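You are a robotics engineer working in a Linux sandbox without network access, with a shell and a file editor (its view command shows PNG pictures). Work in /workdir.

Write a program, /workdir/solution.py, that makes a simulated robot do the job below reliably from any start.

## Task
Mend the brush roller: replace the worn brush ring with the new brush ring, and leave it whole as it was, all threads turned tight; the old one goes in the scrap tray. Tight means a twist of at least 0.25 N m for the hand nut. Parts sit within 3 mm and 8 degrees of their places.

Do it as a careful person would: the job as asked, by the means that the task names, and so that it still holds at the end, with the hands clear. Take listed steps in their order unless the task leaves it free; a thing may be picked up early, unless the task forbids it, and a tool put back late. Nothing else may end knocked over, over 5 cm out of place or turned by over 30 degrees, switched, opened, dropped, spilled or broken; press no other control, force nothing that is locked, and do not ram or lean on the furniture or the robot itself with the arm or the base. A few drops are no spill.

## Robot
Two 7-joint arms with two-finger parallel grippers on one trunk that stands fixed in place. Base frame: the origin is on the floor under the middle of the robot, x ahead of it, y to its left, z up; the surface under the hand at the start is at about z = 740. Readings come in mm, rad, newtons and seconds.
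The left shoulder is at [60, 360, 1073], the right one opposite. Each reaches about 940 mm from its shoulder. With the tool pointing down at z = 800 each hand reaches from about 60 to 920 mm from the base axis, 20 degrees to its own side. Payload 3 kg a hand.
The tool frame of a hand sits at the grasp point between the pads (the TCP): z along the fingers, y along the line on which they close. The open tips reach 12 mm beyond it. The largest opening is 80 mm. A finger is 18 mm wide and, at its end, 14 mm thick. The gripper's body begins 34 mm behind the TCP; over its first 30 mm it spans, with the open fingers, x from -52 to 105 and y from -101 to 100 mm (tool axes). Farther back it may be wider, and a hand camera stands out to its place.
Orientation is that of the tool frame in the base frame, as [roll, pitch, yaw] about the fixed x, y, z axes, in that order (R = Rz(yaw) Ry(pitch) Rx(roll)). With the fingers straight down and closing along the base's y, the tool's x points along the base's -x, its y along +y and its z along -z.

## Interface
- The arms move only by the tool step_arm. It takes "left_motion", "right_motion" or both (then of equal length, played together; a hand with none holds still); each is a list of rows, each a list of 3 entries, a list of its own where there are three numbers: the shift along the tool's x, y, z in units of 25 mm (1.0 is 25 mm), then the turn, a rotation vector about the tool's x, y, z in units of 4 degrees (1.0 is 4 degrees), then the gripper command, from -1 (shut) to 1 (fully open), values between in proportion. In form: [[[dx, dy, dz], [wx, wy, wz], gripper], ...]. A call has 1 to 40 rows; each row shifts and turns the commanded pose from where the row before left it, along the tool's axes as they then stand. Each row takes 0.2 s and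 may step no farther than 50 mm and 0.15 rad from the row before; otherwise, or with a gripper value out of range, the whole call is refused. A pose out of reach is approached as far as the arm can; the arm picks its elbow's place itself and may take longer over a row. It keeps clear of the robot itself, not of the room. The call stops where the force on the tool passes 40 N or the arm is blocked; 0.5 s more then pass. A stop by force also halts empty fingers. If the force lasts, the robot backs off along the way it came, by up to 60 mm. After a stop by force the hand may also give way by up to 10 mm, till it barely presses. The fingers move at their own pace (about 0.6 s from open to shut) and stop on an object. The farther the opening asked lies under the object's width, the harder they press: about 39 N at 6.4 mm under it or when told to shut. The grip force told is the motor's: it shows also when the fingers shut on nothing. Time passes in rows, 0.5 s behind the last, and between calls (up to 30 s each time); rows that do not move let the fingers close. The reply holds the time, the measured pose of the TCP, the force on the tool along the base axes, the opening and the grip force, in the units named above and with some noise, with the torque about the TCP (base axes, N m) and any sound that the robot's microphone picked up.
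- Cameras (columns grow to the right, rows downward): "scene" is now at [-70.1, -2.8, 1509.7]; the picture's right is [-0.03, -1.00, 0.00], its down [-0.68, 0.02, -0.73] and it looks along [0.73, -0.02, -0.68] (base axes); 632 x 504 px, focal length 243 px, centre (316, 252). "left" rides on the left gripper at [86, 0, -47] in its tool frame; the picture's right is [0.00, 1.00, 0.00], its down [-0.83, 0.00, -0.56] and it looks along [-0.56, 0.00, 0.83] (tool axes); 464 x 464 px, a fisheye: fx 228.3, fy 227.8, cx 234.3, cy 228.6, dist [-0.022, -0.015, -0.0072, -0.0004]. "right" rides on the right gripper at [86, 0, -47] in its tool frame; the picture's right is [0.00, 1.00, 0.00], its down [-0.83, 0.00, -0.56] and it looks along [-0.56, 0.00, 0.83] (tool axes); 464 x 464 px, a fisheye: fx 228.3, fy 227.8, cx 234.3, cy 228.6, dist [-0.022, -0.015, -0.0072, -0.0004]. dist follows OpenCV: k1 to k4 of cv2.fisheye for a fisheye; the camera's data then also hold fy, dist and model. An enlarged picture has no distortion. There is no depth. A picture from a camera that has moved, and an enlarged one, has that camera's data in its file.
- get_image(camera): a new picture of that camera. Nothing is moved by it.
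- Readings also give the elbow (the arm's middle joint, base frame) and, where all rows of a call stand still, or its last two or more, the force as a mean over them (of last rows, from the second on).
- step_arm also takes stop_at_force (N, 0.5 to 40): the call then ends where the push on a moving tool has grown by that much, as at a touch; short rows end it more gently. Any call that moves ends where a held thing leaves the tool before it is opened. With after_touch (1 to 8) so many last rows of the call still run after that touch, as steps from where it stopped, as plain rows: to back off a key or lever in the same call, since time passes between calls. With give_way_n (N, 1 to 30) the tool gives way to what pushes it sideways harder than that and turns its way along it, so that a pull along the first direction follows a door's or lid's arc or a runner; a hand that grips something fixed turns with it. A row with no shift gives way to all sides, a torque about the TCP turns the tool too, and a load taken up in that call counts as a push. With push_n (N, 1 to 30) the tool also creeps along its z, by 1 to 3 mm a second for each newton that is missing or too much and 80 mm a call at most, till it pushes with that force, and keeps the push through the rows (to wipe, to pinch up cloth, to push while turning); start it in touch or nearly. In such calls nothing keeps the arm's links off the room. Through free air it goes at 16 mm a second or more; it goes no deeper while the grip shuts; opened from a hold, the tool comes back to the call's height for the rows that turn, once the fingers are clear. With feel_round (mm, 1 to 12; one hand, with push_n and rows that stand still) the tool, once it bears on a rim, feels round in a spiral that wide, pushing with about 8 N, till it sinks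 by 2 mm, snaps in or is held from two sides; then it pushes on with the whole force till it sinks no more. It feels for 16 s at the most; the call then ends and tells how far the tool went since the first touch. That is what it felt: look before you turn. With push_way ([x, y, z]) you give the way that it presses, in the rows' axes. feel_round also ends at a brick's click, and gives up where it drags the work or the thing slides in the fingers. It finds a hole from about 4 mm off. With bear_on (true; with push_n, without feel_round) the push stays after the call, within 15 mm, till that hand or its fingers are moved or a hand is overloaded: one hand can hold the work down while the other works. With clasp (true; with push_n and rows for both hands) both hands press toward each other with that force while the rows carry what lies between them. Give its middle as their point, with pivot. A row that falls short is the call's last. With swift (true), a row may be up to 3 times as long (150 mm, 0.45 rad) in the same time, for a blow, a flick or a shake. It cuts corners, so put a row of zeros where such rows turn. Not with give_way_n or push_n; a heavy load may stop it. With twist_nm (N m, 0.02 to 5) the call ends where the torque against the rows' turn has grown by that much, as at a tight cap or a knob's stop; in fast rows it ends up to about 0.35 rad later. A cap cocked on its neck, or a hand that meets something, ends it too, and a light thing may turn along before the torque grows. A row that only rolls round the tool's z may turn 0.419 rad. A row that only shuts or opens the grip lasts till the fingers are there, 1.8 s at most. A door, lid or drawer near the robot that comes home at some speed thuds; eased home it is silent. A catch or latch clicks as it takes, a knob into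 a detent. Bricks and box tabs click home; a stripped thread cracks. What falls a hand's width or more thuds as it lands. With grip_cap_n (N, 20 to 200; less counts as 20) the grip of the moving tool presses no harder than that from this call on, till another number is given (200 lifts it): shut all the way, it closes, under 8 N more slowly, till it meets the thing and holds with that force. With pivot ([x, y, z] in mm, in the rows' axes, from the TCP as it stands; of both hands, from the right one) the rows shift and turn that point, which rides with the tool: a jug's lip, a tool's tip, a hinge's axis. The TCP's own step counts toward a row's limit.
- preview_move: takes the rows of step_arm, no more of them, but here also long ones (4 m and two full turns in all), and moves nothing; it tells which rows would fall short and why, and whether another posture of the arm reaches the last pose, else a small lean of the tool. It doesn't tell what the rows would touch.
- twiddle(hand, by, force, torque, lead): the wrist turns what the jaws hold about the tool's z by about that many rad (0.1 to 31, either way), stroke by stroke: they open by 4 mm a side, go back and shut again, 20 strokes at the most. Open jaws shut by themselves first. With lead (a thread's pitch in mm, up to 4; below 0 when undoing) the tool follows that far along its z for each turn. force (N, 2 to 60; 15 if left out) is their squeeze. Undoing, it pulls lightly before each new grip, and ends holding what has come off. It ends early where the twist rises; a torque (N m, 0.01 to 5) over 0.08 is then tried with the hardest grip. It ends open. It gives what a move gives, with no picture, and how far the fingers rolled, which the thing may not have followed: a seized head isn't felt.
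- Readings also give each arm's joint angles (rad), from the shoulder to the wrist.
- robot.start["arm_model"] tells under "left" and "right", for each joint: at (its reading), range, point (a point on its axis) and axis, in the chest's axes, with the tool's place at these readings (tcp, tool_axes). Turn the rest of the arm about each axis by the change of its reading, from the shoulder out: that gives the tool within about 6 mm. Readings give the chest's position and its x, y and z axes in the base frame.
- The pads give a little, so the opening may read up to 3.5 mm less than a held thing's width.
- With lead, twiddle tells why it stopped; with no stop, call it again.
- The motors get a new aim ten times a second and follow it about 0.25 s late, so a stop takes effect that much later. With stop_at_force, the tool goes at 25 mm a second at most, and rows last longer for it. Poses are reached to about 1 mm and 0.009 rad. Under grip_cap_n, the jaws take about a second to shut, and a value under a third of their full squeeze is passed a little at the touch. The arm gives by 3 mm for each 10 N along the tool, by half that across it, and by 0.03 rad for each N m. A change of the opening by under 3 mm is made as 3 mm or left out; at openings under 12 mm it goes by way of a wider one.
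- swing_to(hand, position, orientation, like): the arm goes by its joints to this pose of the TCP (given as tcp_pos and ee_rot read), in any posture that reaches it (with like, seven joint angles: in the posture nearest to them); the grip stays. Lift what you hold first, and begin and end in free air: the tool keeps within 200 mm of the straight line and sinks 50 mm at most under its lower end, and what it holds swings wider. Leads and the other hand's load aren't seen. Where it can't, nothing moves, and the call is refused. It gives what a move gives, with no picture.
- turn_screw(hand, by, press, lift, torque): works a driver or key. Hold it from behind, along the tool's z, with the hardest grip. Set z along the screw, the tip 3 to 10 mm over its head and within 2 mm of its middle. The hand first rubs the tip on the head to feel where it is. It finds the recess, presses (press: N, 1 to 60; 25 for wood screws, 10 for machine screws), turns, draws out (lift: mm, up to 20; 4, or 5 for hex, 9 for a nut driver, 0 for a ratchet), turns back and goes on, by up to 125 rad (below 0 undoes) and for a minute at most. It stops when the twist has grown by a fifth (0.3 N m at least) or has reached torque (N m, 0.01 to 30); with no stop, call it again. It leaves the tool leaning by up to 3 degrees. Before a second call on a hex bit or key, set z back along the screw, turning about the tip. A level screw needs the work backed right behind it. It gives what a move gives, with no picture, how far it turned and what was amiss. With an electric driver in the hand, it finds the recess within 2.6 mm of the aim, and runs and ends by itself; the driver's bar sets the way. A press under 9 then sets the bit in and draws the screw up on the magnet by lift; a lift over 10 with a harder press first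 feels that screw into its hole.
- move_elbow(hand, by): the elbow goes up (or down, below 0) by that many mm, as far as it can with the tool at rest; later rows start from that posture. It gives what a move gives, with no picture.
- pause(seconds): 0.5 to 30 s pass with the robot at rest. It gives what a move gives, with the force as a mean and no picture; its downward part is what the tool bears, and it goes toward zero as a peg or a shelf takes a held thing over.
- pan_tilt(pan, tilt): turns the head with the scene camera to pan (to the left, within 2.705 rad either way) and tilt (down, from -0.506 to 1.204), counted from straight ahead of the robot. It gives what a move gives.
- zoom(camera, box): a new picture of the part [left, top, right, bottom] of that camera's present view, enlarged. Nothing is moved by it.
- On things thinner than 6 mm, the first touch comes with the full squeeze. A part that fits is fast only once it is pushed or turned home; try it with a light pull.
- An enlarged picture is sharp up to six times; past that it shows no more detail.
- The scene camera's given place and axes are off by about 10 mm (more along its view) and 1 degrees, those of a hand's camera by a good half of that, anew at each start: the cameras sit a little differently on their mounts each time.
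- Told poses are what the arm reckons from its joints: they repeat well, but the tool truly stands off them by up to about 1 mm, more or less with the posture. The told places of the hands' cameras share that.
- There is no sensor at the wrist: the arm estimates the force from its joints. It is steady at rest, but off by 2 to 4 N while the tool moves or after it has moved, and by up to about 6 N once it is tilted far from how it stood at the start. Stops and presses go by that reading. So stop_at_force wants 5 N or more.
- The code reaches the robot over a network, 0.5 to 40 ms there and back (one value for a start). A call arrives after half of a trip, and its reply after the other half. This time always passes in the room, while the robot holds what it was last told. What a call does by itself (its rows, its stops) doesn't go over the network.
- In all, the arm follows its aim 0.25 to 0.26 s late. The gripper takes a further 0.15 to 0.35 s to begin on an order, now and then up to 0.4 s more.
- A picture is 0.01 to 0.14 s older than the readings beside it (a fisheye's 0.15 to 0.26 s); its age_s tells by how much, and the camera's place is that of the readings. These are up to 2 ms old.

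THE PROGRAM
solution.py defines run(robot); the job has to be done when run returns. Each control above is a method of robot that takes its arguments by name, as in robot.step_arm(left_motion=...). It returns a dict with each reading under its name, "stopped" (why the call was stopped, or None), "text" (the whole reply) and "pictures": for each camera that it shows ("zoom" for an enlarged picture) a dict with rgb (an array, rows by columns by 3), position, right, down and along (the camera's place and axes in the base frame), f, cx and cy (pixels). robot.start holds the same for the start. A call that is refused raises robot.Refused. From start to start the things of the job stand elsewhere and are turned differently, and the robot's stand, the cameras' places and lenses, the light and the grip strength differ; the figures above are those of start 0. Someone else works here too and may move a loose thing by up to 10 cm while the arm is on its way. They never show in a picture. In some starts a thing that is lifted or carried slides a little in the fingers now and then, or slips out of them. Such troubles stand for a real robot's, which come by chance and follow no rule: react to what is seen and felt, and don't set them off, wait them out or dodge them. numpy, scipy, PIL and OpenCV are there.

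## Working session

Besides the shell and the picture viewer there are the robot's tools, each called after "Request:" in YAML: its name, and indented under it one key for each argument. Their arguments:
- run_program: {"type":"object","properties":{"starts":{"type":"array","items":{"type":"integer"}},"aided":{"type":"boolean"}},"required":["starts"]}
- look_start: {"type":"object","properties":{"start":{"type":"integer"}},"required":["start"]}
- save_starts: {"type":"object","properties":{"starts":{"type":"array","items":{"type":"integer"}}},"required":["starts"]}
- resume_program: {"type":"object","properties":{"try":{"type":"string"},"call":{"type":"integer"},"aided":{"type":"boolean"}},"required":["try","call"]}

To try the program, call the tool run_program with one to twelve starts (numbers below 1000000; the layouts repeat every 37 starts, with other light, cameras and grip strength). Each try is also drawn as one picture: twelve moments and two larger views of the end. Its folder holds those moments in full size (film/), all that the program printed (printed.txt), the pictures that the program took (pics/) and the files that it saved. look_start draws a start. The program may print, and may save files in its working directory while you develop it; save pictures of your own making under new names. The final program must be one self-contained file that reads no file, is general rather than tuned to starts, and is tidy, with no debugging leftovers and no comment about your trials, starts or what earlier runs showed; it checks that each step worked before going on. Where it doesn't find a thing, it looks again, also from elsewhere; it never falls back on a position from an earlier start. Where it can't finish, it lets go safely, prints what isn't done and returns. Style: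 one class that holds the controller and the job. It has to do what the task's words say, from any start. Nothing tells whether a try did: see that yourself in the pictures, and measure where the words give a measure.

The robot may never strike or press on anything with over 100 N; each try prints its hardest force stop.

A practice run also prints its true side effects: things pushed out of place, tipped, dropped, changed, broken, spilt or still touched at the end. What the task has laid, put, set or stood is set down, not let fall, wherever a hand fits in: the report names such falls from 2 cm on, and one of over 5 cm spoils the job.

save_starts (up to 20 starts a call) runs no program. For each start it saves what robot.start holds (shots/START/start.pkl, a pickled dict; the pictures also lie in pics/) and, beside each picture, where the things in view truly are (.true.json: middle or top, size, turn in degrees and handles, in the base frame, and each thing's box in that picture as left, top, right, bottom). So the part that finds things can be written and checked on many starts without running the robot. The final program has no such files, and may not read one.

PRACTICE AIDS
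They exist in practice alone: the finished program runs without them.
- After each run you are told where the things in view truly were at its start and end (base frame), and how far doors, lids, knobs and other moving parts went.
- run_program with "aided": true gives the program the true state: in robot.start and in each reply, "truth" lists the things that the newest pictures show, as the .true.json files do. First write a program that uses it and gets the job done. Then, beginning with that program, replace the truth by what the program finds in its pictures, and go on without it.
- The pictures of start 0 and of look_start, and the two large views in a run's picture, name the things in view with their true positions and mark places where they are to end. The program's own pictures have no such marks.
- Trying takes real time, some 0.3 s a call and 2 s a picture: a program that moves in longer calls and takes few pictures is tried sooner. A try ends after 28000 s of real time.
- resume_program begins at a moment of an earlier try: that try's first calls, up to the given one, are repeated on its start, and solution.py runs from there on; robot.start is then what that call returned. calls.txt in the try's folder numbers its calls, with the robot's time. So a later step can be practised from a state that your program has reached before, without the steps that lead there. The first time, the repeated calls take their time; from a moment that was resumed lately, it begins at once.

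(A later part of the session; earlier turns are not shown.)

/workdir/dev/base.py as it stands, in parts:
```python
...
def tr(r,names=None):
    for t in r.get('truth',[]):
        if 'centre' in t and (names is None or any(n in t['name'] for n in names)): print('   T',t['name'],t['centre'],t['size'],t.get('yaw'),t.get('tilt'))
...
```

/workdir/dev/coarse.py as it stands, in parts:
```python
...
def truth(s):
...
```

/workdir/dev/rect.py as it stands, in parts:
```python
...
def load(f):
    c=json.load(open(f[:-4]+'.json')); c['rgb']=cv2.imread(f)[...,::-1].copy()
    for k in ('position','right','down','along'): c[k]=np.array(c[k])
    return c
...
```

View /workdir/v.png

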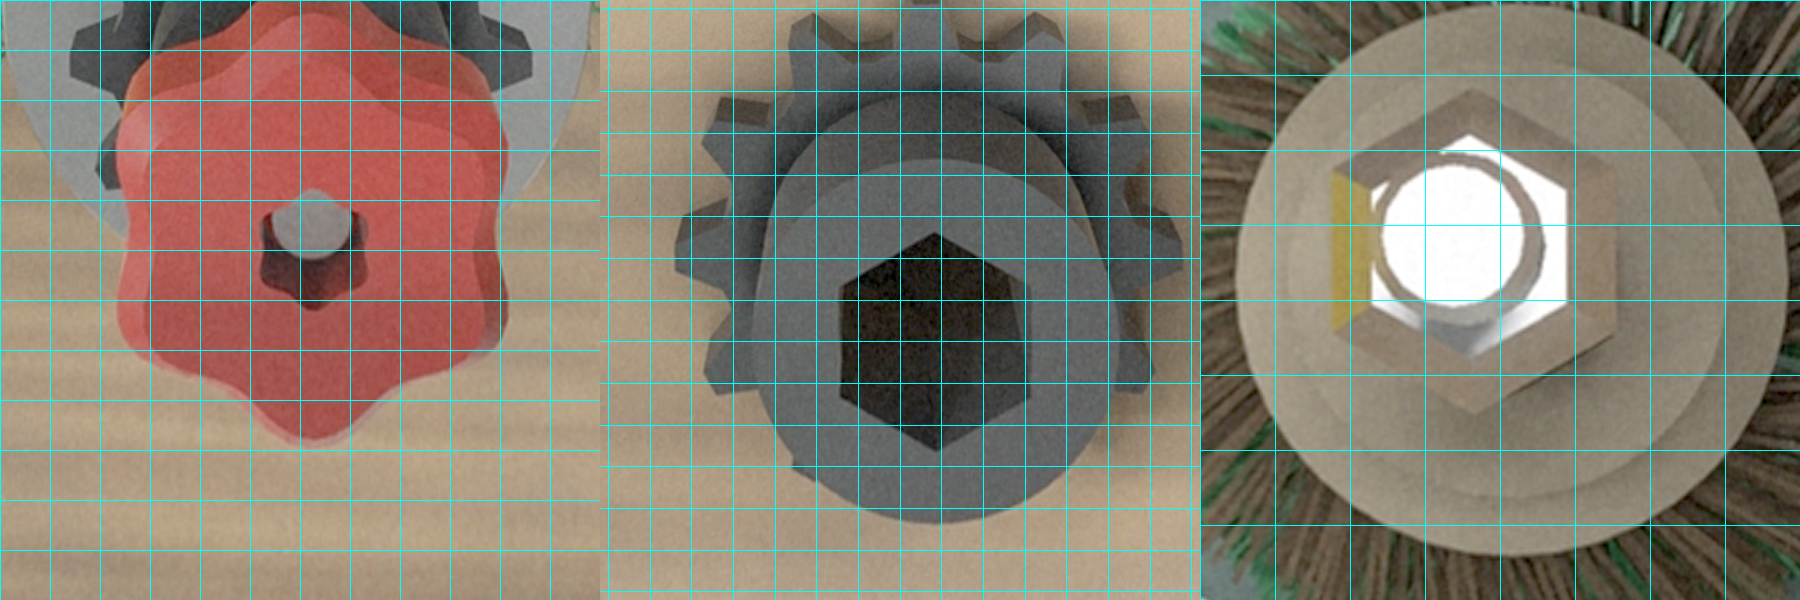

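Create /workdir/dev/job.py:
```python
"""Mend the washer brush roller: swap its worn brush ring for the new one.

The roller is a stack of parts on an upright hexagonal shaft, clamped by a hand nut. The parts
above the worn ring are taken off one by one and laid on the bench, the worn ring goes to the
scrap tray, and the stack is built up again with the new ring.

The shaft stands far above the lower parts, so they are gripped with a leaning hand. Its camera
then looks down the bore of the held part, which is how part and shaft are lined up.

Lengths are in mm and angles in degrees. A hand's stance is its grip point, its heading (the
compass direction of its camera side) and its lean (from straight down toward that heading).
"""
from collections import namedtuple

import cv2
import numpy as np
from scipy.optimize import least_squares, minimize

Kind = namedtuple("Kind", "height radius width bite lean period outline colour band")
Place = namedtuple("Place", "top yaw tilt score")
Stance = namedtuple("Stance", "hand point heading lean")
View = namedtuple("View", "camera picture origin axes")


class Trouble(Exception):
    """A step did not work."""


def polygon(radii, angles, depth):
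    """Evenly spaced points and tangents of a closed outline, depth below a part's top."""
    angles = np.radians(angles)
    corners = np.column_stack([radii * np.cos(angles), radii * np.sin(angles)])
    corners = np.vstack([corners, corners[:1]])
    sides = np.diff(corners, axis=0)
    lengths = np.linalg.norm(sides, axis=1)
    starts = np.r_[0, np.cumsum(lengths)]
    along = np.arange(0.4, starts[-1], 0.8)
    side = np.searchsorted(starts, along) - 1
    tangents = sides[side] / lengths[side, None]
    return corners[side] + tangents * (along - starts[side])[:, None], tangents, depth


def circle(radius, depth=0.0, lobes=0.0):
    angles = np.arange(0, 360, 2.0)
    return polygon(radius * (1 + lobes * np.cos(np.radians(6 * angles))), angles, depth)


def hexagon(across_flats, depth=0.0):
    return polygon(across_flats / np.sqrt(3), np.arange(0, 360, 60.0), depth)


def teeth(depth):
    angles = (np.arange(0, 360, 30.0)[:, None] + [-10.5, -3.5, 3.5, 10.5]).ravel()
    return polygon(np.tile([23.7, 29.0, 29.0, 23.7], 12), angles, depth)


# width is what the jaws read on the part, bite how far they reach below its top, period the turn
# after which it fits again (0 if round), band the radii and depth at which it shows its colour.
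RING = Kind(32, 47, 41.2, 8.5, 62, 60, [hexagon(20), circle(21), circle(27.5, 10)],
            "green", (32, 42, 11))
KINDS = {
    "hand nut": Kind(23, 22, 39.5, 13, 0, 60,
                     [circle(5.7, 0, 0.08), circle(17.85, 0, 0.08), circle(20.3, 2.5, 0.08)],
                     "red", (8, 15, 0)),
    "sprocket": Kind(20, 29, 37.4, 9.5, 50, 60, [hexagon(20), circle(19), teeth(14)],
                     "grey", (13, 17, 0)),
    "end disc": Kind(16, 42, 37.6, 9, 50, 0, [circle(11.6), circle(19), circle(42, 12)],
                     "grey", (24, 38, 12)),
    "top ring": RING._replace(lean=55),
    "spacer": Kind(12, 25, 49, 8.5, 50, 0, [circle(11.6, 1), circle(12.8), circle(25)],
                   "orange", (15, 23, 0)),
    "worn ring": RING._replace(colour="brown"),
    "new ring": RING,
    "shaft": Kind(0, 12, 0, 0, 55, 60, [circle(4.1), hexagon(12.8, 20), hexagon(19.2, 26)],
                  None, None),
}
STACK = ["sprocket", "end disc", "top ring", "spacer", "worn ring"]

BENCH = 740.0            # first guess of the bench's height
NUT_TOP = 213.0          # heights over the bench
STUD_TOP = 210.0
TRAVEL = 262.0
PITCH = 1.5
NUT_TORQUE = 0.55
TRAY = (160.0, 150.0, 35.0)
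TRAY_FLOOR = 4.0

SIDE = {"left": 1, "right": -1}
GRIP_AHEAD = 4.0         # the grip point lies this far beyond the TCP
PAD_EDGE = np.array([[9.0, 8.5], [6.5, 11.0]])
HAND_BOXES = [((-19, 19), (-101, 101), (-105, -37)),
              ((-52, -29), (-18, 18), (-84, -47)),
              ((74, 110), (-15, 15), (-86, -53))]
FAST, STEADY, SLOW = 30.0, 5.0, 2.0     # mm a row
TOUCH = 8.0                             # N
CELL = 4.0                              # mm, of the maps of the bench


def rotation(vector):
    return cv2.Rodrigues(np.asarray(vector, float))[0]


def rotation_vector(matrix):
    return cv2.Rodrigues(matrix)[0].ravel()


def spin(yaw):
    return rotation([0, 0, np.radians(yaw)])


def up(height):
    return np.array([0.0, 0.0, height])


def wrap(angle, period):
    return (angle + period / 2) % period - period / 2 if period else 0.0


def tool_pose(point, heading, lean):
    axes = spin(heading) @ rotation([0, -np.radians(lean), 0]) @ np.diag([1.0, -1.0, -1.0])
    return point - GRIP_AHEAD * axes[:, 2], axes


class BrushRollerJob:
    """The robot's controller, its sight, and the steps of the job."""

    def __init__(self, robot):
        self.robot = robot
        self.reading = robot.start
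        self.opening = {hand: 80.0 for hand in SIDE}
        self.aim = {hand: self.measured_pose(hand) for hand in SIDE}
        self.mount_error = {camera: np.zeros(6) for camera in ("scene", "left", "right")}
        self.calibrated = set()
        self.mount = {}
        for hand in SIDE:
            view = self.view(hand, robot.start["pictures"][hand])
            position, axes = self.aim[hand]
            self.mount[hand] = axes.T @ (view.origin - position), axes.T @ view.axes
        self.bench = BENCH
        self.wood = {}
        self.scene_shift = np.zeros(3)
        self.lying = {}
        self.held = {}
        self.clutter = np.zeros((0, 4))
        self.shaft = self.tray = self.bare = self.worker = None

    # ------------------------------------------------------------------ motion

    def measured_pose(self, hand):
        roll, pitch, yaw = self.reading[hand + "_ee_rot"]
        axes = rotation([0, 0, yaw]) @ rotation([0, pitch, 0]) @ rotation([roll, 0, 0])
        return np.array(self.reading[hand + "_tcp_pos"], float), axes

    def stance(self, hand):
        """The stance that the hand was last told to take."""
        position, axes = self.aim[hand]
        heading = np.degrees(np.arctan2(axes[0, 1], -axes[1, 1]))
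        middle = -200.0 * SIDE[hand]
        lean = np.degrees(np.arctan2(axes[2, 0], -axes[2, 2]))
        return Stance(hand, position + GRIP_AHEAD * axes[:, 2],
                      middle + wrap(heading - middle, 360), lean)

    def gap(self, hand):
        return self.reading[hand + "_finger_gap"]

    def play(self, hand, steps, **options):
        """Plays (shift, turn) steps in the tool's axes; tells why the call stopped, if it did."""
        grip = self.opening[hand] / 40 - 1
        rows = [[(shift / 25).tolist(), (np.degrees(turn) / 4).tolist(), grip]
                for shift, turn in steps]
        self.reading = self.robot.step_arm(**{hand + "_motion": rows}, **options)
        return self.reading["stopped"]

    def hold_still(self, hand, rows, **options):
        return self.play(hand, [(np.zeros(3), np.zeros(3))] * rows, **options)

    def move(self, goal, pace=FAST, guard=None):
        """Moves straight to a stance; False if the hand was stopped or fell short."""
        hand, start = goal.hand, self.stance(goal.hand)
        turn = np.hypot(goal.heading - start.heading, goal.lean - start.lean)
        rows = max(np.linalg.norm(goal.point - start.point) / pace, turn / 5)
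        share = np.linspace(0, 1, int(rows) + 2 + 2 * (rows > 1 and pace > STEADY))[1:]
        if pace > STEADY:
            share = (share + (1 - np.cos(np.pi * share)) / 2) / 2
        steps = []
        position, axes = self.aim[hand]
        for s in np.r_[share, 1.0]:
            pose = tool_pose(*(a + s * (b - a) for a, b in zip(start[1:], goal[1:])))
            steps.append((axes.T @ (pose[0] - position), rotation_vector(axes.T @ pose[1])))
            position, axes = pose
        options = {"stop_at_force": guard} if guard else {}
        stopped = any(self.play(hand, steps[i:i + 40], **options) for i in range(0, len(steps), 40))
        now = self.measured_pose(hand)
        off = np.linalg.norm(now[0] - position), np.linalg.norm(rotation_vector(axes.T @ now[1]))
        arrived = not stopped and off[0] < 4 and off[1] < 0.05
        self.aim[hand] = (position, axes) if arrived else now
        return arrived

    def go(self, goal, pace=FAST, guard=None):
        """A move that has to arrive."""
        for _ in range(2):
            arrived = self.move(goal, pace, guard)
            self.check_hold(goal.hand)
            if arrived:
                return
            pace, guard = STEADY, guard or 12
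        raise Trouble(f"the {goal.hand} hand could not get to {goal.point.round()}")

    def rise(self, hand, height, pace=FAST, guard=None):
        now = self.stance(hand)
        if now.point[2] < height:
            self.go(now._replace(point=np.r_[now.point[:2], height]), pace, guard)

    def travel(self, goal):
        """Goes up, across and down to a stance, no higher than what stands on the way asks for."""
        start = self.stance(goal.hand)
        height = max(start.point[2], goal.point[2])
        while height < self.bench + TRAVEL and not self.way_is_clear(start, goal, height):
            height = min(height + 40, self.bench + TRAVEL)
        if height > start.point[2] + 3:
            self.rise(goal.hand, height)
        if height > goal.point[2] + 3 and goal.point[2] < self.bench + TRAVEL:
            across = min(height, self.bench + TRAVEL)
            self.go(goal._replace(point=np.r_[goal.point[:2], across]))
        self.go(goal)

    def set_jaws(self, hand, opening):
        self.opening[hand] = float(np.clip(opening, 0, 80))
        self.hold_still(hand, 3)

    def retire(self, hand):
        """Takes a hand up and out to its own side."""
        self.rise(hand, self.bench + TRAVEL)
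        self.go(Stance(hand, np.array([400.0, 450.0 * SIDE[hand], self.bench + 400]),
                       -180.0 * SIDE[hand], 0.0))

    def check_hold(self, hand):
        name = self.held.get(hand)
        if name and self.gap(hand) < KINDS[name].width - 5:
            del self.held[hand]
            raise Trouble(f"the {name} slipped out of the fingers")

    # ------------------------------------------------------------------ reach and clearance

    def arm_at(self, hand, joints):
        """The tool's pose and each joint's point and axis, in the base frame."""
        model = self.robot.start["arm_model"][hand]
        turn = np.array(self.robot.start["chest axes"]).T
        shift = np.array(self.robot.start["chest position"], float)
        points, axes = [], []
        for point, axis, angle in zip(np.array(model["point"]), np.array(model["axis"]),
                                      joints - model["at"]):
            points.append(turn @ point + shift)
            axes.append(turn @ axis)
            turn = turn @ rotation(axis * angle)
            shift = points[-1] - turn @ point
        return (turn @ model["tcp"] + shift, turn @ np.array(model["tool_axes"]).T,
                np.array(points), np.array(axes))

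    def posture(self, goal):
        """Joint points and axes with which the arm would take a stance; None if out of reach."""
        hand, start = goal.hand, self.stance(goal.hand)
        low, high = np.array(self.robot.start["arm_model"][hand]["range"]).T + [[0.12], [-0.12]]
        low[3] = 0.6
        joints = np.array(self.reading[hand + "_joint angles"], float)
        for step in range(1, 40):
            s = min(step / 20, 1)
            position, axes = tool_pose(*(a + s * (b - a) for a, b in zip(start[1:], goal[1:])))
            at, turned, points, hinges = self.arm_at(hand, joints)
            error = np.r_[(position - at) / 300, rotation_vector(axes @ turned.T)]
            if s == 1 and np.linalg.norm(error) < 0.002:
                return points, hinges
            jacobian = np.vstack([np.cross(hinges, at - points).T / 300, hinges.T])
            change = jacobian.T @ np.linalg.solve(jacobian @ jacobian.T + 0.003 * np.eye(6), error)
            joints = np.clip(joints + np.clip(change, -0.3, 0.3), low, high)
        return None

    def obstacles(self, without=()):
        """What stands on the bench, as upright cylinders: x, y, radius, height of the top."""
        rows = [np.r_[place.top[:2], KINDS[name].radius, place.top[2]]
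                for name, place in self.lying.items() if name not in without]
        if "shaft" not in without:
            rows += [np.r_[self.shaft.top[:2], radius, self.bench + height]
                     for radius, height in ((78, 14), (48, 172), (30, NUT_TOP))]
        if "tray" not in without:
            for corner in ((1, 1), (1, -1), (-1, 1), (-1, -1), (0, 1), (0, -1), (1, 0), (-1, 0)):
                offset = spin(self.tray.yaw)[:2, :2] @ (np.multiply(corner, TRAY[:2]) / 2 * 0.65)
                rows.append(np.r_[self.tray.top[:2] + offset, 38, self.bench + TRAY[2]])
        return np.vstack(rows + [self.clutter])

    def clearance(self, balls, obstacles):
        """The least distance from balls (x, y, z, radius) to the obstacles."""
        middle = balls[:, :2].mean(axis=0)
        near = obstacles[np.linalg.norm(obstacles[:, :2] - middle, axis=1) < 450]
        beside = np.linalg.norm(balls[:, None, :2] - near[:, :2], axis=2) - near[:, 2]
        above = balls[:, 2:3] - near[:, 3]
        distance = np.hypot(np.maximum(beside, 0), np.maximum(above, 0)) - balls[:, 3:]
        return distance.min(initial=np.inf)

    def hand_balls(self, stance, opening):
        """The hand, its camera and the last link of the wrist as balls in the base frame."""
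        balls = [(x, y, z, 0) for xs, ys, zs in HAND_BOXES for x in xs for z in zs
                 for y in np.linspace(*ys, int(ys[1] / 10) + 2)]
        balls += [(0, sign * (opening / 2 + out), z, 11)
                  for sign in (1, -1) for out, z in ((6, 2), (17, -25))]
        balls += [(0, 0, z, 48) for z in (-150, -200, -250)]
        balls = np.array(balls, float)
        position, axes = tool_pose(*stance[1:])
        balls[:, :3] = balls[:, :3] @ axes.T + position
        return balls

    def way_is_clear(self, start, goal, height):
        name = self.held.get(goal.hand)
        obstacles = self.obstacles()
        if abs(goal.heading - start.heading) + abs(goal.lean - start.lean) > 70:
            return False
        for s in np.linspace(0, 1, 9):
            point, heading, lean = (a + s * (b - a) for a, b in zip(start[1:], goal[1:]))
            stance = Stance(goal.hand, np.r_[point[:2], height], heading, lean)
            balls = [self.hand_balls(stance, 80)]
            if name:
                balls.append([np.r_[stance.point - up(10), KINDS[name].radius]])
            wrist = stance.point - 214 * tool_pose(*stance[1:])[1][:, 2]
            if (self.clearance(np.vstack(balls), obstacles) < 15
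                    or self.clearance(np.array([np.r_[wrist, 160]]), obstacles) < 0):
                return False
        return True

    def can_take(self, stance, opening, without, room=12):
        """Whether the arm reaches a stance, and the hover over it, without touching anything."""
        obstacles = self.obstacles(without)
        balls = self.hand_balls(stance, opening)
        if (balls[balls[:, 3] == 0, 2].min() < self.bench + 3
                or self.clearance(balls, obstacles) < room):
            return False
        posture = self.posture(stance)
        over = stance._replace(point=np.r_[stance.point[:2], self.bench + TRAVEL])
        if posture is None or self.posture(over) is None:
            return False
        points, hinges = posture
        elbow, wrist = points[3], points[4]
        forearm = [np.r_[wrist + s * (elbow - wrist) + offset * hinges[5], radius]
                   for s in (0, 0.2, 0.4) for offset, radius in ((0, 62), (-85, 48))]
        return self.clearance(np.array(forearm), obstacles) > 20

    def grip_stance(self, hand, name, top, heading, lean):
        """The stance in which the pads bite a part whose top is at the given point."""
        tip = (PAD_EDGE - [0, GRIP_AHEAD]) @ [abs(np.sin(np.radians(lean))), np.cos(np.radians(lean))]
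        return Stance(hand, top + up(tip.max() - KINDS[name].bite), float(heading), float(lean))

    def open_for(self, name):
        return min(KINDS[name].width + 22, 80)

    def fits(self, hand, name, top, heading, lean, without=()):
        if not 45 <= -heading * SIDE[hand] <= 355:
            return False
        return self.can_take(self.grip_stance(hand, name, top, heading, lean),
                             self.open_for(name), (name, *without))

    def free_spots(self, name, near):
        """Where on the bare bench a part's top could come to lie, the nearest first."""
        kind = KINDS[name]
        obstacles = self.obstacles([name])
        spots = self.bare[self.bare[:, 2] > kind.radius + 30, :2]
        spots = spots[np.argsort(np.linalg.norm(spots - near[:2], axis=1))]
        for spot in spots[:900]:
            if self.clearance(np.array([np.r_[spot, 0, kind.radius]]), obstacles) > 30:
                yield np.r_[spot, self.bench + kind.height]

    # ------------------------------------------------------------------ pictures

    def view(self, camera, picture):
        """A picture with its camera's pose, corrected by what is known of the mount."""
        axes = np.column_stack([picture["right"], picture["down"], picture["along"]])
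        error = self.mount_error[camera]
        origin = picture["position"] + axes @ error[:3]
        if camera == "scene":
            origin = origin + self.scene_shift
        return View(camera, picture, origin, axes @ rotation(error[3:]))

    def snap(self, camera):
        return self.view(camera, self.robot.get_image(camera=camera)["pictures"][camera])

    def close_up(self, hand, middle, radius):
        """An enlarged picture of the level disc round a point, by a hand's camera."""
        position, axes = self.measured_pose(hand)
        shift, turn = self.mount[hand]
        lens = dict(self.robot.start["pictures"][hand], position=position + axes @ shift)
        lens["right"], lens["down"], lens["along"] = (axes @ turn).T
        rim = [middle + spin(angle)[:, 0] * radius for angle in range(0, 360, 30)]
        pixels = self.project(self.view(hand, lens), np.array(rim))
        centre = (pixels.max(axis=0) + pixels.min(axis=0)) / 2
        size = lens["rgb"].shape[0]
        half = np.clip(np.ptp(pixels, axis=0).max() / 2, size / 12, size / 3)
        centre = np.clip(centre, half + 1, size - half - 1)
        box = [int(round(edge)) for edge in np.r_[centre - half, centre + half]]
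        return self.view(hand, self.robot.zoom(camera=hand, box=box)["pictures"]["zoom"])

    def project(self, view, points):
        picture = view.picture
        ray = (points - view.origin) @ view.axes
        off_axis = np.maximum(np.linalg.norm(ray[..., :2], axis=-1), 1e-9)
        if picture.get("model") == "fisheye":
            angle = np.arctan2(off_axis, ray[..., 2])
            bent = angle * (1 + sum(k * angle ** (2 * i + 2) for i, k in enumerate(picture["dist"])))
            scale = np.where(angle < 1.1, bent / off_axis, 1e3)
        else:
            scale = 1 / np.maximum(ray[..., 2], 1e-3)
        focal = [picture["f"], picture.get("fy", picture["f"])]
        return ray[..., :2] * scale[..., None] * focal + [picture["cx"], picture["cy"]]

    def rectify(self, view, middle, half, step):
        """The log colours of a level square round a point (NaN out of view); rows run along x."""
        ticks = np.arange(-round(half / step), round(half / step) + 1) * step
        grid = np.dstack(np.meshgrid(ticks, ticks, [0.0], indexing="ij")) + middle
        pixels = np.clip(self.project(view, grid) - 0.5, -10, 1e4).astype(np.float32)
        blur = max(0.6, 0.5 * step * view.picture["f"] / np.linalg.norm(middle - view.origin))
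        image = cv2.GaussianBlur(view.picture["rgb"].astype(np.float32), (0, 0), blur)
        return cv2.remap(np.log(image + 8), pixels, None, cv2.INTER_LINEAR,
                         borderValue=(np.nan,) * 3)

    def learn_wood(self, view, middle):
        """Notes the bench's tint in this camera; all colours are judged against it."""
        plane = self.rectify(view, np.r_[middle[:2], self.bench], 300, CELL).reshape(-1, 3)
        tint = (plane - plane[:, 1:2])[:, [0, 2]]
        self.wood[view.camera] = np.median(tint[(tint[:, 0] > 0.05) & (tint[:, 1] < -0.12)], axis=0)

    def colours(self, view, middle, half, step):
        """Masks of each colour over a level square."""
        plane = self.rectify(view, middle, half, step)
        red, blue = ((plane - plane[..., 1:2])[..., [0, 2]] - self.wood[view.camera]).transpose(2, 0, 1)
        return {"wood": np.hypot(red, blue) < 0.085,
                "red": (red > 0.45) & (blue > -0.02),
                "orange": (red > 0.18) & (blue < -0.08) & (blue > -red - 0.35),
                "yellow": (blue < -0.35) & (red < 0.3) & (red > -0.3),
                "green": (red < -0.4) & (blue < 0.3),
                "grey": (red > -0.36) & (red < -0.06) & (blue > 0.1),
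                "brown": (red > -0.15) & (red < 0.3) & (abs(blue) < 0.25)}

    def colour_share(self, view, middle, half, step, colour, band):
        """For each place of a part's top, the share of a band round it that has the colour."""
        inner, outer, depth = band
        ticks = np.arange(-(outer // step), outer // step + 1) * step
        radius = np.hypot(*np.meshgrid(ticks, ticks))
        kernel = ((radius >= inner) & (radius <= outer)).astype(np.float32)
        mask = self.colours(view, middle - up(depth), half, step)[colour].astype(np.float32)
        return cv2.filter2D(mask, -1, kernel / kernel.sum(), borderType=cv2.BORDER_CONSTANT)

    def edges(self, view, middle, half, step):
        """Edge directions over a level square as doubled angles, evened out in contrast."""
        plane = self.rectify(view, middle, half, step)
        dx, dy = (np.nan_to_num(d) for d in np.gradient(cv2.GaussianBlur(plane, (0, 0), 1), axis=(0, 1)))
        energy = (dx * dx + dy * dy).sum(axis=2)
        norm = 0.5 * energy + cv2.GaussianBlur(energy, (0, 0), 3) + 1e-4
        return np.dstack([(dy * dy - dx * dx).sum(axis=2), -2 * (dx * dy).sum(axis=2)]) / norm[..., None]

    @staticmethod
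    def doubled(tangents):
        return np.column_stack([tangents[:, 0] ** 2 - tangents[:, 1] ** 2,
                                2 * tangents[:, 0] * tangents[:, 1]])

    @staticmethod
    def peak(score, middle, step):
        index = np.unravel_index(np.argmax(score), score.shape)
        return middle + np.r_[(np.array(index) - len(score) // 2) * step, 0], float(score[index])

    def match(self, view, name, middle, reach, step):
        """The best match of a part's outline and colour within reach of a point."""
        kind = KINDS[name]
        half, span = reach + kind.radius + 4, int(kind.radius / step) + 3
        fields = {depth: self.edges(view, middle - up(depth), half, step)
                  for depth in {line[2] for line in kind.outline}}
        size = len(next(iter(fields.values())))
        ticks = (np.arange(size) - size // 2) * step
        weight = (np.hypot(*np.meshgrid(ticks, ticks)) <= reach) * 1.0
        if kind.colour:
            share = self.colour_share(view, middle, half, step, kind.colour, kind.band)
            weight *= np.clip(share / 0.4, 0, 1)
        best = Place(middle, 0.0, np.zeros(2), 0.0)
        for yaw in np.arange(0, kind.period or 1, 6.0):
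            turn, score = spin(yaw)[:2, :2], 0
            for points, tangents, depth in kind.outline:
                kernel = np.zeros((2 * span + 1, 2 * span + 1, 2), np.float32)
                cells = np.round(points @ turn.T / step).astype(int) + span
                np.add.at(kernel, tuple(cells.T), self.doubled(tangents @ turn.T) / len(points))
                score += sum(cv2.filter2D(fields[depth][..., i], -1, kernel[..., i]) for i in (0, 1))
            top, value = self.peak(score * weight / len(kind.outline), middle, step)
            if value > best.score:
                best = Place(top, yaw, np.zeros(2), value)
        return best

    def refine(self, view, name, place, free="xyw"):
        """Fits a part's outline closely; free names what may change: x, y, z, w (yaw), t (tilt)."""
        kind = KINDS[name]
        chosen = [i for i, key in enumerate("xyzwtt") if key in free and (key != "w" or kind.period)]
        start = np.r_[place.top, place.yaw, place.tilt]
        unit = np.array([1.0, 1.0, 3.0, 3.0, 3.0, 3.0])
        for step in (0.5, 0.25):
            middle = start[:3].copy()
            fields = {depth: self.edges(view, middle - up(depth), kind.radius + 8, step)
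                      for depth in {line[2] for line in kind.outline}}

            def misfit(change):
                pose = start.copy()
                pose[chosen] += change * unit[chosen]
                turn = rotation(np.radians([pose[4], pose[5], 0])) @ spin(pose[3])
                total = 0.0
                for points, tangents, depth in kind.outline:
                    rays = points @ turn[:, :2].T - depth * turn[:, 2] + pose[:3] - view.origin
                    level = view.origin + rays * (middle[2] - depth - view.origin[2]) / rays[:, 2:]
                    cells = (level[:, :2] - middle[:2]) / step + len(fields[depth]) // 2
                    found = cv2.remap(fields[depth], cells[None, :, ::-1].astype(np.float32), None,
                                      cv2.INTER_LINEAR)[0]
                    total += (found * self.doubled(tangents @ turn[:2, :2].T)).sum(axis=1).mean()
                return -total / len(kind.outline)

            simplex = np.vstack([np.zeros(len(chosen)), step * np.eye(len(chosen))])
            fit = minimize(misfit, simplex[0], method="Nelder-Mead",
                           options={"initial_simplex": simplex, "xatol": 0.02, "fatol": 1e-3})
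            start[chosen] += fit.x * unit[chosen]
        return Place(start[:3], wrap(start[3], kind.period), start[4:], -fit.fun)

    def sight(self, hand, name, top, reach=12, free="xyw"):
        """Looks for a part near a point with a hand's camera; None if it is not there."""
        if reach > 30:
            top, reach = self.match(self.snap(hand), name, top, reach, 1.0).top, 10
        view = self.close_up(hand, top, KINDS[name].radius + reach + 4)
        rough = self.match(view, name, top, reach, 0.6)
        place = self.refine(view, name, rough, free)
        return place if min(rough.score, place.score) > 0.25 else None

    def calibrate(self, hand, name, top):
        """Finds how a hand's camera sits from several views of one part; gives the part's top."""
        side = SIDE[hand]
        wanted = [(150, 20, 70), (200, 0, 35), (260, 15, 40), (310, 20, 60), (200, -15, 110),
                  (90, 55, 55), (75, 62, 130), (110, 35, 40), (240, 35, 90), (130, 45, 110)]
        views = []
        for heading, lean, height in sorted(wanted, reverse=True):
            stance = Stance(hand, top + up(height), -heading * side, lean)
            if not self.can_take(stance, 80, (), room=15):
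                continue
            self.travel(stance)
            if not views:
                top = self.match(self.snap(hand), name, top, 70, 1.0).top
            views.append(self.close_up(hand, top, KINDS[name].radius + 22))
        if len(views) < 3:
            raise Trouble(f"the {hand} hand cannot get round the {name} to look at it")
        height = top[2]
        for reach in (18, 4):
            rays = []
            for view in views:
                view = self.view(hand, view.picture)
                place = self.refine(view, name, self.match(view, name, top, reach, 0.6), "xyzw")
                if place.score > 0.25:
                    rays.append((view.picture, (place.top - view.origin) @ view.axes))

            def misfit(values):
                self.mount_error[hand] = values[:6] * [1, 1, 1, 0.01, 0.01, 0.01]
                errors = [values[:3] / 15, values[3:6] / 2.5, [(values[8] - height) / 8]]
                for picture, ray in rays:
                    view = self.view(hand, picture)
                    seen = (values[6:] - view.origin) @ view.axes
                    errors.append(seen[:2] - ray[:2] * seen[2] / ray[2])
                return np.concatenate(errors)

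            fit = least_squares(misfit, np.r_[np.zeros(6), top], loss="soft_l1", f_scale=0.6)
            errors = misfit(fit.x)[7:]
            top = fit.x[6:]
        if len(rays) < 3 or np.median(np.abs(errors)) > 0.8:
            self.mount_error[hand] = np.zeros(6)
            raise Trouble(f"the views of the {name} do not agree")
        self.calibrated.add(hand)
        return top

    # ------------------------------------------------------------------ the bench as a whole

    def find_roller(self, view, middle):
        """The nut's top: a red knob over two green rings."""
        score = self.colour_share(view, middle + up(NUT_TOP), 800, CELL, "red", (0, 16, 4))
        toward = np.r_[(view.origin - middle)[:2], 0]
        for height in (45, 133):
            front = middle + up(height) + 45 * toward / np.linalg.norm(toward)
            score = score * self.colour_share(view, front, 800, CELL, "green", (0, 14, 0))
        top, value = self.peak(score, middle + up(NUT_TOP), CELL)
        return Place(top, 0.0, np.zeros(2), value) if value > 0.1 else None

    def find_ring(self, view, middle, roller):
        """The new ring: green bristles round a pale hub, away from the roller."""
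        middle = middle + up(RING.height)
        score = (self.colour_share(view, middle, 800, CELL, "green", (28, 44, 16))
                 * self.colour_share(view, middle, 800, CELL, "grey", (0, 22, 2))
                 * (0.3 + self.colour_share(view, middle, 800, CELL, "wood", (62, 76, 20))))
        ticks = (np.arange(len(score)) - len(score) // 2) * CELL
        score[np.hypot(*np.meshgrid(ticks + middle[0] - roller[0], ticks + middle[1] - roller[1],
                                    indexing="ij")) < 85] = 0
        top, value = self.peak(score, middle, CELL)
        return Place(top, 0.0, np.zeros(2), value) if value > 0.2 else None

    def find_tray(self, view, middle, half):
        """The scrap tray: a yellow box with bare bench round it; its top is its floor."""
        middle = np.r_[middle[:2], self.bench + TRAY[2] * 0.6]
        masks = self.colours(view, middle, half, CELL)
        evidence = masks["yellow"].astype(np.float32) - masks["wood"]
        ticks = np.arange(-34, 35) * CELL
        grid = np.dstack(np.meshgrid(ticks, ticks, indexing="ij"))
        best = None
        for yaw in range(0, 180, 6):
            beyond = (np.abs(grid @ spin(yaw)[:2, :2]) - np.array(TRAY[:2]) / 2).max(axis=2)
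            kernel = ((beyond < 0) / np.sum(beyond < 0)
                      - ((beyond > 0) & (beyond < 25)) / np.sum(beyond < 0)).astype(np.float32)
            score = cv2.filter2D(evidence, -1, kernel, borderType=cv2.BORDER_CONSTANT)
            inside = cv2.filter2D(masks["yellow"].astype(np.float32), -1, np.maximum(kernel, 0))
            top, value = self.peak(score * (inside > 0.3), middle, CELL)
            if value > (best.score if best else 0.5):
                best = Place(np.r_[top[:2], self.bench + TRAY_FLOOR], yaw, np.zeros(2), value)
        return best

    def map_bench(self, view):
        """Notes the bare parts of the bench, and everything else on it as clutter."""
        middle = np.r_[self.shaft.top[:2], self.bench]
        bare = cv2.medianBlur(self.colours(view, middle, 800, CELL)["wood"].astype(np.uint8), 5)
        ticks = (np.arange(len(bare)) - len(bare) // 2) * CELL
        grid = np.dstack(np.meshgrid(ticks, ticks, indexing="ij")) + middle[:2]
        hidden = np.zeros(bare.shape, bool)
        for x, y, radius, top in self.obstacles():
            for z in np.linspace(self.bench, top, 8):
                stretch = (view.origin[2] - self.bench) / (view.origin[2] - z)
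                shadow = view.origin[:2] + stretch * ([x, y] - view.origin[:2])
                hidden |= np.linalg.norm(grid - shadow, axis=2) < stretch * radius + 18
        room = cv2.distanceTransform(bare, cv2.DIST_L2, 5) * CELL
        self.bare = np.dstack([grid, room])[::5, ::5].reshape(-1, 3)
        standing = (bare == 0) & ~hidden
        heights = np.zeros(bare.shape)
        for height in range(15, 256, 15):
            heights[standing] = height
            standing &= ~self.colours(view, middle + up(height), 800, CELL)["wood"]
        heights = cv2.dilate(heights, np.ones((4, 4)))[::4, ::4]
        cells = grid[::4, ::4][heights > 0]
        clutter = np.column_stack([cells, np.full(len(cells), 10), self.bench + heights[heights > 0]])
        self.clutter = clutter[cells[:, 0] > middle[0] - 280]

    def survey(self):
        """Finds roller, new ring and tray with the head's camera; gives the view that shows them."""
        middle = np.array([700.0, 0.0, self.bench])
        for pan, tilt in ((None, None), (0.0, 0.8), (0.4, 0.75), (-0.4, 0.75), (0.0, 0.6)):
            if pan is not None:
                for hand in SIDE:
                    self.retire(hand)
                self.robot.pan_tilt(pan=pan, tilt=tilt)
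            view = self.snap("scene")
            self.learn_wood(view, middle)
            self.shaft = self.find_roller(view, middle)
            self.tray = self.find_tray(view, middle, 800)
            ring = self.shaft and self.find_ring(view, middle, self.shaft.top)
            if ring and self.tray:
                self.lying["new ring"] = ring
                return view
        raise Trouble("roller, new ring and scrap tray were not all found")

    def get_bearings(self):
        """Surveys the bench, chooses the working hand and measures the roller with its camera."""
        scene = self.survey()
        self.map_bench(scene)
        for hand in SIDE:
            self.learn_wood(self.view(hand, self.robot.start["pictures"][hand]), self.aim[hand][0])
        self.worker = "left" if self.shaft.top[1] > 0 else "right"
        self.retire(self.helper())
        top = self.attempt(self.calibrate, self.worker, "hand nut", self.shaft.top)
        self.bench = top[2] - NUT_TOP
        self.scene_shift = np.r_[(top - self.shaft.top)[:2], 0]
        self.shaft = self.shaft._replace(top=np.r_[top[:2], self.bench + STUD_TOP])
        self.tray = self.tray._replace(top=self.tray.top + self.scene_shift)
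        ring = self.lying["new ring"]
        self.lying["new ring"] = ring._replace(
            top=np.r_[(ring.top + self.scene_shift)[:2], self.bench + RING.height])
        self.clutter = np.zeros((0, 4))
        self.map_bench(self.view("scene", scene.picture))

    def helper(self):
        return "right" if self.worker == "left" else "left"

    def work_heading(self):
        return -90.0 * SIDE[self.worker]

    # ------------------------------------------------------------------ handling parts

    def attempt(self, step, *arguments, tries=4):
        for left in reversed(range(tries)):
            try:
                return step(*arguments)
            except Trouble as trouble:
                if not left:
                    raise
                print("trying again:", trouble)

    def use(self, hand):
        """Clears the other hand out of the way."""
        other = "right" if hand == "left" else "left"
        if self.stance(other).point[1] * SIDE[other] < 440 or self.stance(other).point[2] < self.bench + 390:
            self.retire(other)

    def downward_grips(self, name, top, hands=SIDE, headings=range(60, 350, 15), without=()):
        """The ways to take a part from above, the plainest first."""
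        for lean in (0, 20, 35, -20):
            for hand in sorted(hands, key=lambda h: -SIDE[h] * top[1]):
                for heading in sorted(headings, key=lambda h: abs(h - (180 if lean <= 0 else 130))):
                    if self.fits(hand, name, top, -heading * SIDE[hand], lean, without):
                        yield hand, -heading * SIDE[hand], lean

    def inspect(self, name, hand, heading, lean):
        """Hovers over where a loose part should lie and finds it there or close by."""
        top = self.lying[name].top
        self.use(hand)
        if hand not in self.calibrated:
            top = np.r_[self.calibrate(hand, name, top)[:2], top[2]]
        self.travel(Stance(hand, top + up(75), heading, lean))
        place = self.sight(hand, name, top) or self.sight(hand, name, top, 135)
        if place is None:
            raise Trouble(f"the {name} is not where it lay")
        self.lying[name] = place
        return place

    def grasp(self, name, place, hand, heading, lean):
        """Comes down on a part and shuts the jaws on it."""
        goal = self.grip_stance(hand, name, place.top, heading, lean)
        if self.opening[hand] != self.open_for(name):
            self.set_jaws(hand, self.open_for(name))
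        self.travel(goal._replace(point=goal.point + up(60)))
        self.move(goal, STEADY, TOUCH)
        if self.stance(hand).point[2] > goal.point[2] + 2.5:
            self.rise(hand, goal.point[2] + 60)
            raise Trouble(f"the hand met something above the {name}")
        self.set_jaws(hand, 0)
        if abs(self.gap(hand) - KINDS[name].width) > 3:
            self.set_jaws(hand, self.open_for(name))
            self.rise(hand, goal.point[2] + 60)
            raise Trouble(f"the jaws missed the {name}")
        self.held[hand] = name
        self.lying.pop(name, None)

    def set_down(self, name, top, hand, heading, lean, yaw=0.0):
        """Carries the held part until its top is at the given point, and lets go of it."""
        goal = self.grip_stance(hand, name, top, heading, lean)
        self.lying[name] = Place(top - up(1000), yaw, np.zeros(2), 0.0)
        self.travel(goal._replace(point=goal.point + up(50)))
        self.go(goal._replace(point=goal.point + up(8)), STEADY, 12)
        self.move(goal._replace(point=goal.point - up(2)), SLOW, TOUCH)
        self.lying[name] = Place(top, yaw, np.zeros(2), 0.0)
        self.release(hand)
        self.rise(hand, goal.point[2] + 75)

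    def release(self, hand):
        self.set_jaws(hand, self.open_for(self.held.pop(hand)))

    def parking_spot(self, name, lean, shared=False):
        """A spot near the roller where the working hand can lay a part and take it up again."""
        heading = self.work_heading() if lean else -180.0 * SIDE[self.worker]
        for spot in self.free_spots(name, self.shaft.top - [150, 0, 0]):
            if self.fits(self.worker, name, spot, heading, lean) and not (
                    shared and not all(self.fits(hand, name, spot, -180.0 * SIDE[hand], 0)
                                       for hand in shared)):
                return spot, self.worker, heading, lean
        raise Trouble(f"there is no room to lay the {name}")

    def seat(self, name):
        """Where a part's top is in the whole roller."""
        names = ["hand nut"] + STACK
        above = names[:names.index("worn ring" if name == "new ring" else name)]
        return np.r_[self.shaft.top[:2], self.bench + NUT_TOP - sum(KINDS[n].height for n in above)]

    def over_shaft(self, heading, lean, height=TRAVEL):
        return Stance(self.worker, np.r_[self.shaft.top[:2], self.bench + height], heading, lean)

    # ------------------------------------------------------------------ steps of the job

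    def twiddle(self, **options):
        hand = self.worker
        self.reading = self.robot.twiddle(hand=hand, force=30, **options)
        self.aim[hand] = self.measured_pose(hand)
        self.opening[hand] = 0.0 if self.reading[hand + "_finger_force"] > 5 else self.gap(hand)
        return self.reading["stopped"] or ""

    def undo_nut(self):
        hand, name = self.worker, "hand nut"
        heading = -180.0 * SIDE[hand]
        self.set_jaws(hand, self.open_for(name))
        self.travel(self.over_shaft(heading, 0, NUT_TOP + 35))
        place = self.sight(hand, name, self.seat(name))
        if place is None:
            raise Trouble("the hand nut is not seen on the roller")
        self.shaft = self.shaft._replace(top=np.r_[place.top[:2], self.shaft.top[2]])
        self.nut_axis = place.top[:2]
        self.go(self.grip_stance(hand, name, place.top, heading + wrap(place.yaw, 60), 0), STEADY, TOUCH)
        for _ in range(6):
            if "come off" in self.twiddle(by=-31, lead=-PITCH):
                break
        else:
            raise Trouble("the hand nut does not come off")
        self.held[hand] = name
        self.set_jaws(hand, 0)
        self.rise(hand, self.bench + NUT_TOP + 38, STEADY, 15)
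        self.set_down(name, *self.parking_spot(name, 0))

    def take_off(self, name):
        hand, kind, heading = self.worker, KINDS[name], self.work_heading()
        self.travel(self.over_shaft(heading, kind.lean))
        place = self.sight(hand, name, self.seat(name))
        if place is None:
            raise Trouble(f"the {name} is not seen on the roller")
        shared = [self.tray_grip()[0]] if name == "worn ring" else ()
        spot = self.parking_spot(name, kind.lean, shared)
        self.grasp(name, place, hand, heading, kind.lean)
        self.rise(hand, self.bench + STUD_TOP + kind.height, STEADY, 20)
        self.rise(hand, self.bench + TRAVEL)
        self.set_down(name, *spot, place.yaw)

    def measure_shaft(self):
        hand = self.worker
        self.travel(self.over_shaft(self.work_heading(), KINDS["shaft"].lean, STUD_TOP + 25))
        place = self.sight(hand, "shaft", self.shaft.top, 5)
        if place is None:
            raise Trouble("the shaft's tip is not seen")
        self.shaft = place

    def tray_grip(self):
        top = self.tray.top + up(RING.height)
        for grip in self.downward_grips("worn ring", top, without=["tray"]):
            return grip
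        raise Trouble("no hand reaches the scrap tray")

    def scrap(self):
        name = "worn ring"
        self.tray = self.find_tray(self.snap("scene"), self.tray.top, 260) or self.tray
        hand, heading, lean = self.tray_grip()
        top = self.lying[name].top
        headings = [h for h in range(60, 350, 15) if self.fits(hand, name, top, -h * SIDE[hand], lean)]
        if not headings:
            raise Trouble("the worn ring cannot be taken from above")
        first = -SIDE[hand] * min(headings, key=lambda h: abs(h + heading * SIDE[hand]))
        place = self.inspect(name, hand, first, lean)
        self.grasp(name, place, hand, first, lean)
        self.travel(Stance(hand, self.tray.top + up(150), heading, lean))
        self.tray = self.find_tray(self.snap(hand), self.tray.top, 260) or self.tray
        self.set_down(name, self.tray.top + up(RING.height), hand, heading, lean)

    def bring_near(self, name):
        """Moves a part to where the working hand can take it with a lean."""
        spot = None
        for hand, heading, lean in self.downward_grips(name, self.lying[name].top):
            place = self.inspect(name, hand, heading, lean)
            spot = self.parking_spot(name, KINDS[name].lean, [hand])[0]
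            turn = wrap(self.shaft.yaw - place.yaw, KINDS[name].period)
            ends = sorted((heading + turn + 60 * k for k in range(-4, 5)), key=lambda h: abs(h - heading))
            end = next((h for h in ends if self.fits(hand, name, spot, h, lean)), None)
            if end is None or not self.fits(hand, name, place.top, heading, lean):
                continue
            self.grasp(name, place, hand, heading, lean)
            self.set_down(name, spot, hand, end, lean, place.yaw + turn)
            return
        raise Trouble(f"the {name} is out of reach")

    def leaning_heading(self, name):
        """The heading for taking a loose part so that it fits the shaft at the working heading."""
        kind, place = KINDS[name], self.lying[name]
        first = self.work_heading() + wrap(place.yaw - self.shaft.yaw, kind.period)
        for turn in (0, 60, -60, 120) if kind.period else (0, 20, -20, 45, 70):
            heading = first - turn * SIDE[self.worker]
            if self.fits(self.worker, name, place.top, heading, kind.lean):
                return heading
        return None

    def take_up(self, name):
        """Takes a loose part in the leaning grip."""
        hand, lean = self.worker, KINDS[name].lean
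        for _ in range(4):
            heading = self.leaning_heading(name)
            if heading is None:
                self.bring_near(name)
                continue
            place = self.inspect(name, hand, heading, lean)
            heading = self.leaning_heading(name)
            if heading is not None:
                return self.grasp(name, place, hand, heading, lean)
        raise Trouble(f"the {name} cannot be taken up")

    def put_on(self, name):
        hand, kind = self.worker, KINDS[name]
        self.take_up(name)
        self.travel(self.over_shaft(self.work_heading(), kind.lean))
        now = self.stance(hand)
        nominal = self.grip_stance(hand, name, np.zeros(3), now.heading, now.lean).point
        place = self.sight(hand, name, now.point - nominal, 8, "xyzwt")
        if place is None:
            raise Trouble(f"the {name} is not seen in the fingers")
        position, axes = self.measured_pose(hand)
        offset = position + GRIP_AHEAD * axes[:, 2] - place.top
        turn = wrap(self.shaft.yaw - place.yaw, kind.period)
        goal = now._replace(point=self.seat(name) + spin(turn) @ offset, heading=now.heading + turn)
        self.go(goal._replace(point=np.r_[goal.point[:2], self.bench + STUD_TOP + kind.height + 8]))
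        entered = self.bench + STUD_TOP - 36 + kind.height
        self.move(goal._replace(point=np.r_[goal.point[:2], max(entered, goal.point[2] + 3)]), SLOW, TOUCH)
        self.move(goal._replace(point=goal.point + up(3)), STEADY, TOUCH)
        self.move(goal._replace(point=goal.point - up(2)), SLOW, TOUCH)
        self.check_hold(hand)
        if self.stance(hand).point[2] > goal.point[2] + 3:
            raise Trouble(f"the {name} does not go down the shaft")
        self.release(hand)
        self.rise(hand, self.bench + TRAVEL)
        if self.sight(hand, name, self.seat(name), 4, "xyzw") is None:
            raise Trouble(f"the {name} is not seen in its place")

    def do_up_nut(self):
        hand, name = self.worker, "hand nut"
        heading = -180.0 * SIDE[hand]
        place = self.inspect(name, hand, heading, 0)
        self.grasp(name, place, hand, heading + wrap(place.yaw, 60), 0)
        on_tip = np.r_[self.nut_axis, self.bench + STUD_TOP + KINDS[name].height]
        goal = self.grip_stance(hand, name, on_tip, heading, 0)
        self.travel(goal._replace(point=goal.point + up(12)))
        self.move(goal._replace(point=goal.point - up(14)), SLOW, 6)
        if self.stance(hand).point[2] > goal.point[2] - 8:
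            self.hold_still(hand, 3, push_n=8, feel_round=4)
            self.aim[hand] = self.measured_pose(hand)
        del self.held[hand]
        for _ in range(6):
            if "torque" in self.twiddle(by=31, lead=PITCH, torque=NUT_TORQUE):
                break
        else:
            raise Trouble("the hand nut does not get tight")
        self.rise(hand, self.bench + NUT_TOP + 35)
        self.sight(hand, name, self.seat(name), 4, "xyzw")

    def mend(self):
        self.get_bearings()
        self.undo_nut()
        for name in STACK:
            self.take_off(name)
        self.measure_shaft()
        self.scrap()
        for name in ["new ring"] + STACK[-2::-1]:
            self.put_on(name)
        self.do_up_nut()

    def run(self):
        try:
            self.mend()
        except (Trouble, self.robot.Refused) as trouble:
            print("not done:", trouble)
            return
        for hand in SIDE:
            self.retire(hand)


def run(robot):
    BrushRollerJob(robot).run()
```

```text
New file created successfully at /workdir/dev/job.py
```

```bash
cd /workdir; cat > dev/t_coarse.py <<'E'
import sys,time,pickle,numpy as np; sys.path.insert(0,'dev')
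from job import *; from coarse import truth
np.set_printoptions(precision=1,suppress=True)
class Fake:
    def __init__(s,st): s.start=st
    def get_image(s,camera): return s.start
def mk(s):
    st=pickle.load(open(f'shots/{s}/start.pkl','rb')); return BrushRollerJob(Fake(st)),st
if __name__=='__main__':
  for s in range(37):
    j,st=mk(s); T=truth(s); t=time.time()
    v=j.snap('scene'); mid=np.array([700.,0,740]); j.learn_wood(v,mid)
    a=j.find_roller(v,mid); tr=j.find_tray(v,mid,800); r=j.find_ring(v,mid,np.array(T['roller']))
    e=a.top[:2]-T['roller'][:2] if a else 0
    f=lambda p,k,e:(f"{p.top[:2]-T[k][:2]-e} {p.score:.2f}" if p else 'NONE')
    print(s,'roller',f(a,'roller',0),'ring',f(r,'ring',e),'tray',f(tr,'tray',e),round(wrap(tr.yaw-T['tray_yaw'],90)),f'{time.time()-t:.1f}s')
E
python3 dev/t_coarse.py
```

```text
0 roller [9. 0.] 0.90 ring [-1. -3.] 0.81 tray [22. -5.] 1.19 3 0.6s
1 roller [13. -4.] 0.88 ring [-3. -1.] 0.84 tray [ 17. -11.] 1.21 2 0.6s
2 roller [ 9. 28.] 0.94 ring [-6.  3.] 0.90 tray [ 6. -7.] 1.21 2 0.6s
3 roller [21.  0.] 0.93 ring [-2.  2.] 1.10 tray [ 13. -25.] 1.10 -3 0.6s
4 roller [-17.  10.] 0.98 ring [-1.  2.] 1.07 tray [ 4. -1.] 1.27 -4 0.6s
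5 roller [-17.   6.] 0.75 ring [-8. -6.] 1.08 tray [10.  4.] 1.37 1 0.6s
6 roller [13.  4.] 0.98 ring [2. 8.] 0.97 tray [12. -7.] 1.19 2 0.6s
7 roller [7. 2.] 0.92 ring [0. 3.] 1.07 tray [12. -2.] 1.28 -3 0.6s
8 roller [-3.  6.] 0.63 ring [ 0. -9.] 0.92 tray [10.  8.] 1.21 -5 0.6s
9 roller [ 5. 12.] 1.00 ring [-2.  4.] 0.95 tray [19. -7.] 1.23 3 0.6s
10 roller [-7. -4.] 0.96 ring [-15.  -5.] 0.89 tray [20.  2.] 1.27 2 0.6s
11 roller [27. 14.] 1.00 ring [-8. -1.] 1.01 tray [22. -7.] 1.17 3 0.6s
12 roller [15. -6.] 0.88 ring [ 0. -1.] 0.95 tray [14. -9.] 1.26 3 0.6s
13 roller [ 1. -4.] 0.73 ring [-13. -12.] 0.84 tray [ 11. -13.] 1.13 0 0.6s
14 roller [ 5. 12.] 0.83 ring [-1. -1.] 1.17 tray [ 15. -11.] 1.17 3 0.6s
15 roller [ 37. -10.] 1.00 ring [2. 7.] 0.84 tray [ 18. -20.] 1.09 -2 0.6s
16 roller [17. 12.] 1.00 ring [-6.  5.] 1.06 tray [10.  2.] 1.21 -7 0.6s
17 roller [ 7. 10.] 0.75 ring [8. 1.] 0.96 tray [3. 0.] 1.33 1 0.6s
18 roller [ 1. -2.] 1.00 ring [-9. -3.] 0.83 tray [ 13. -12.] 1.10 3 0.6s
19 roller [-7. 16.] 0.82 ring [ 3. -2.] 1.01 tray [16.  0.] 1.27 -3 0.6s
20 roller [ 23. -38.] 0.90 ring [-15.  -1.] 0.71 tray [14. -7.] 1.16 -6 0.6s
21 roller [ 41. -12.] 1.00 ring [-6.  2.] 0.88 tray [34. -4.] 1.02 0 0.6s
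22 roller [-29.   2.] 0.82 ring [3. 3.] 0.99 tray [-1.  5.] 1.35 -3 0.6s
23 roller [ -1. -10.] 1.00 ring [-2. -3.] 1.14 tray [18. -7.] 1.28 0 0.6s
24 roller [23. -2.] 1.00 ring [-4.  6.] 0.53 tray [  8. -14.] 1.17 2 0.6s
25 roller [13.  6.] 1.00 ring [-4.  2.] 0.80 tray [20. -9.] 1.17 -2 0.6s
26 roller [37. -8.] 1.00 ring [ 3. -1.] 1.03 tray [28. -7.] 1.22 3 0.6s
27 roller [39. -8.] 1.00 ring [3. 5.] 0.96 tray [ 36. -13.] 1.06 -6 0.6s
28 roller [25. -8.] 0.97 ring [-5.  3.] 0.88 tray [14. -5.] 1.19 -4 0.6s
29 roller [27. 18.] 1.00 ring [-10.   8.] 1.01 tray [20. -2.] 1.21 5 0.6s
30 roller [33. 18.] 0.98 ring [-6. -1.] 0.91 tray [ 26. -21.] 1.09 -3 0.6s
31 roller [15. -6.] 0.86 ring [-4.  2.] 0.79 tray [13. -2.] 1.19 -2 0.6s
32 roller [-29.  -6.] 0.91 ring [13.  0.] 0.98 tray [-2.  6.] 1.34 -5 0.6s
33 roller [  7. -10.] 0.86 ring [-3.  2.] 1.01 tray [11. -8.] 1.20 0 0.6s
34 roller [  7. -14.] 0.84 ring [-7. -8.] 0.76 tray [13. -8.] 1.21 3 0.6s
35 roller [-23. -24.] 0.79 ring [-7. -8.] 0.95 tray [12. -3.] 1.29 -1 0.6s
36 roller [-5. 14.] 0.68 ring [-11. -11.] 0.92 tray [ 8. -4.] 1.31 -1 0.6s
```

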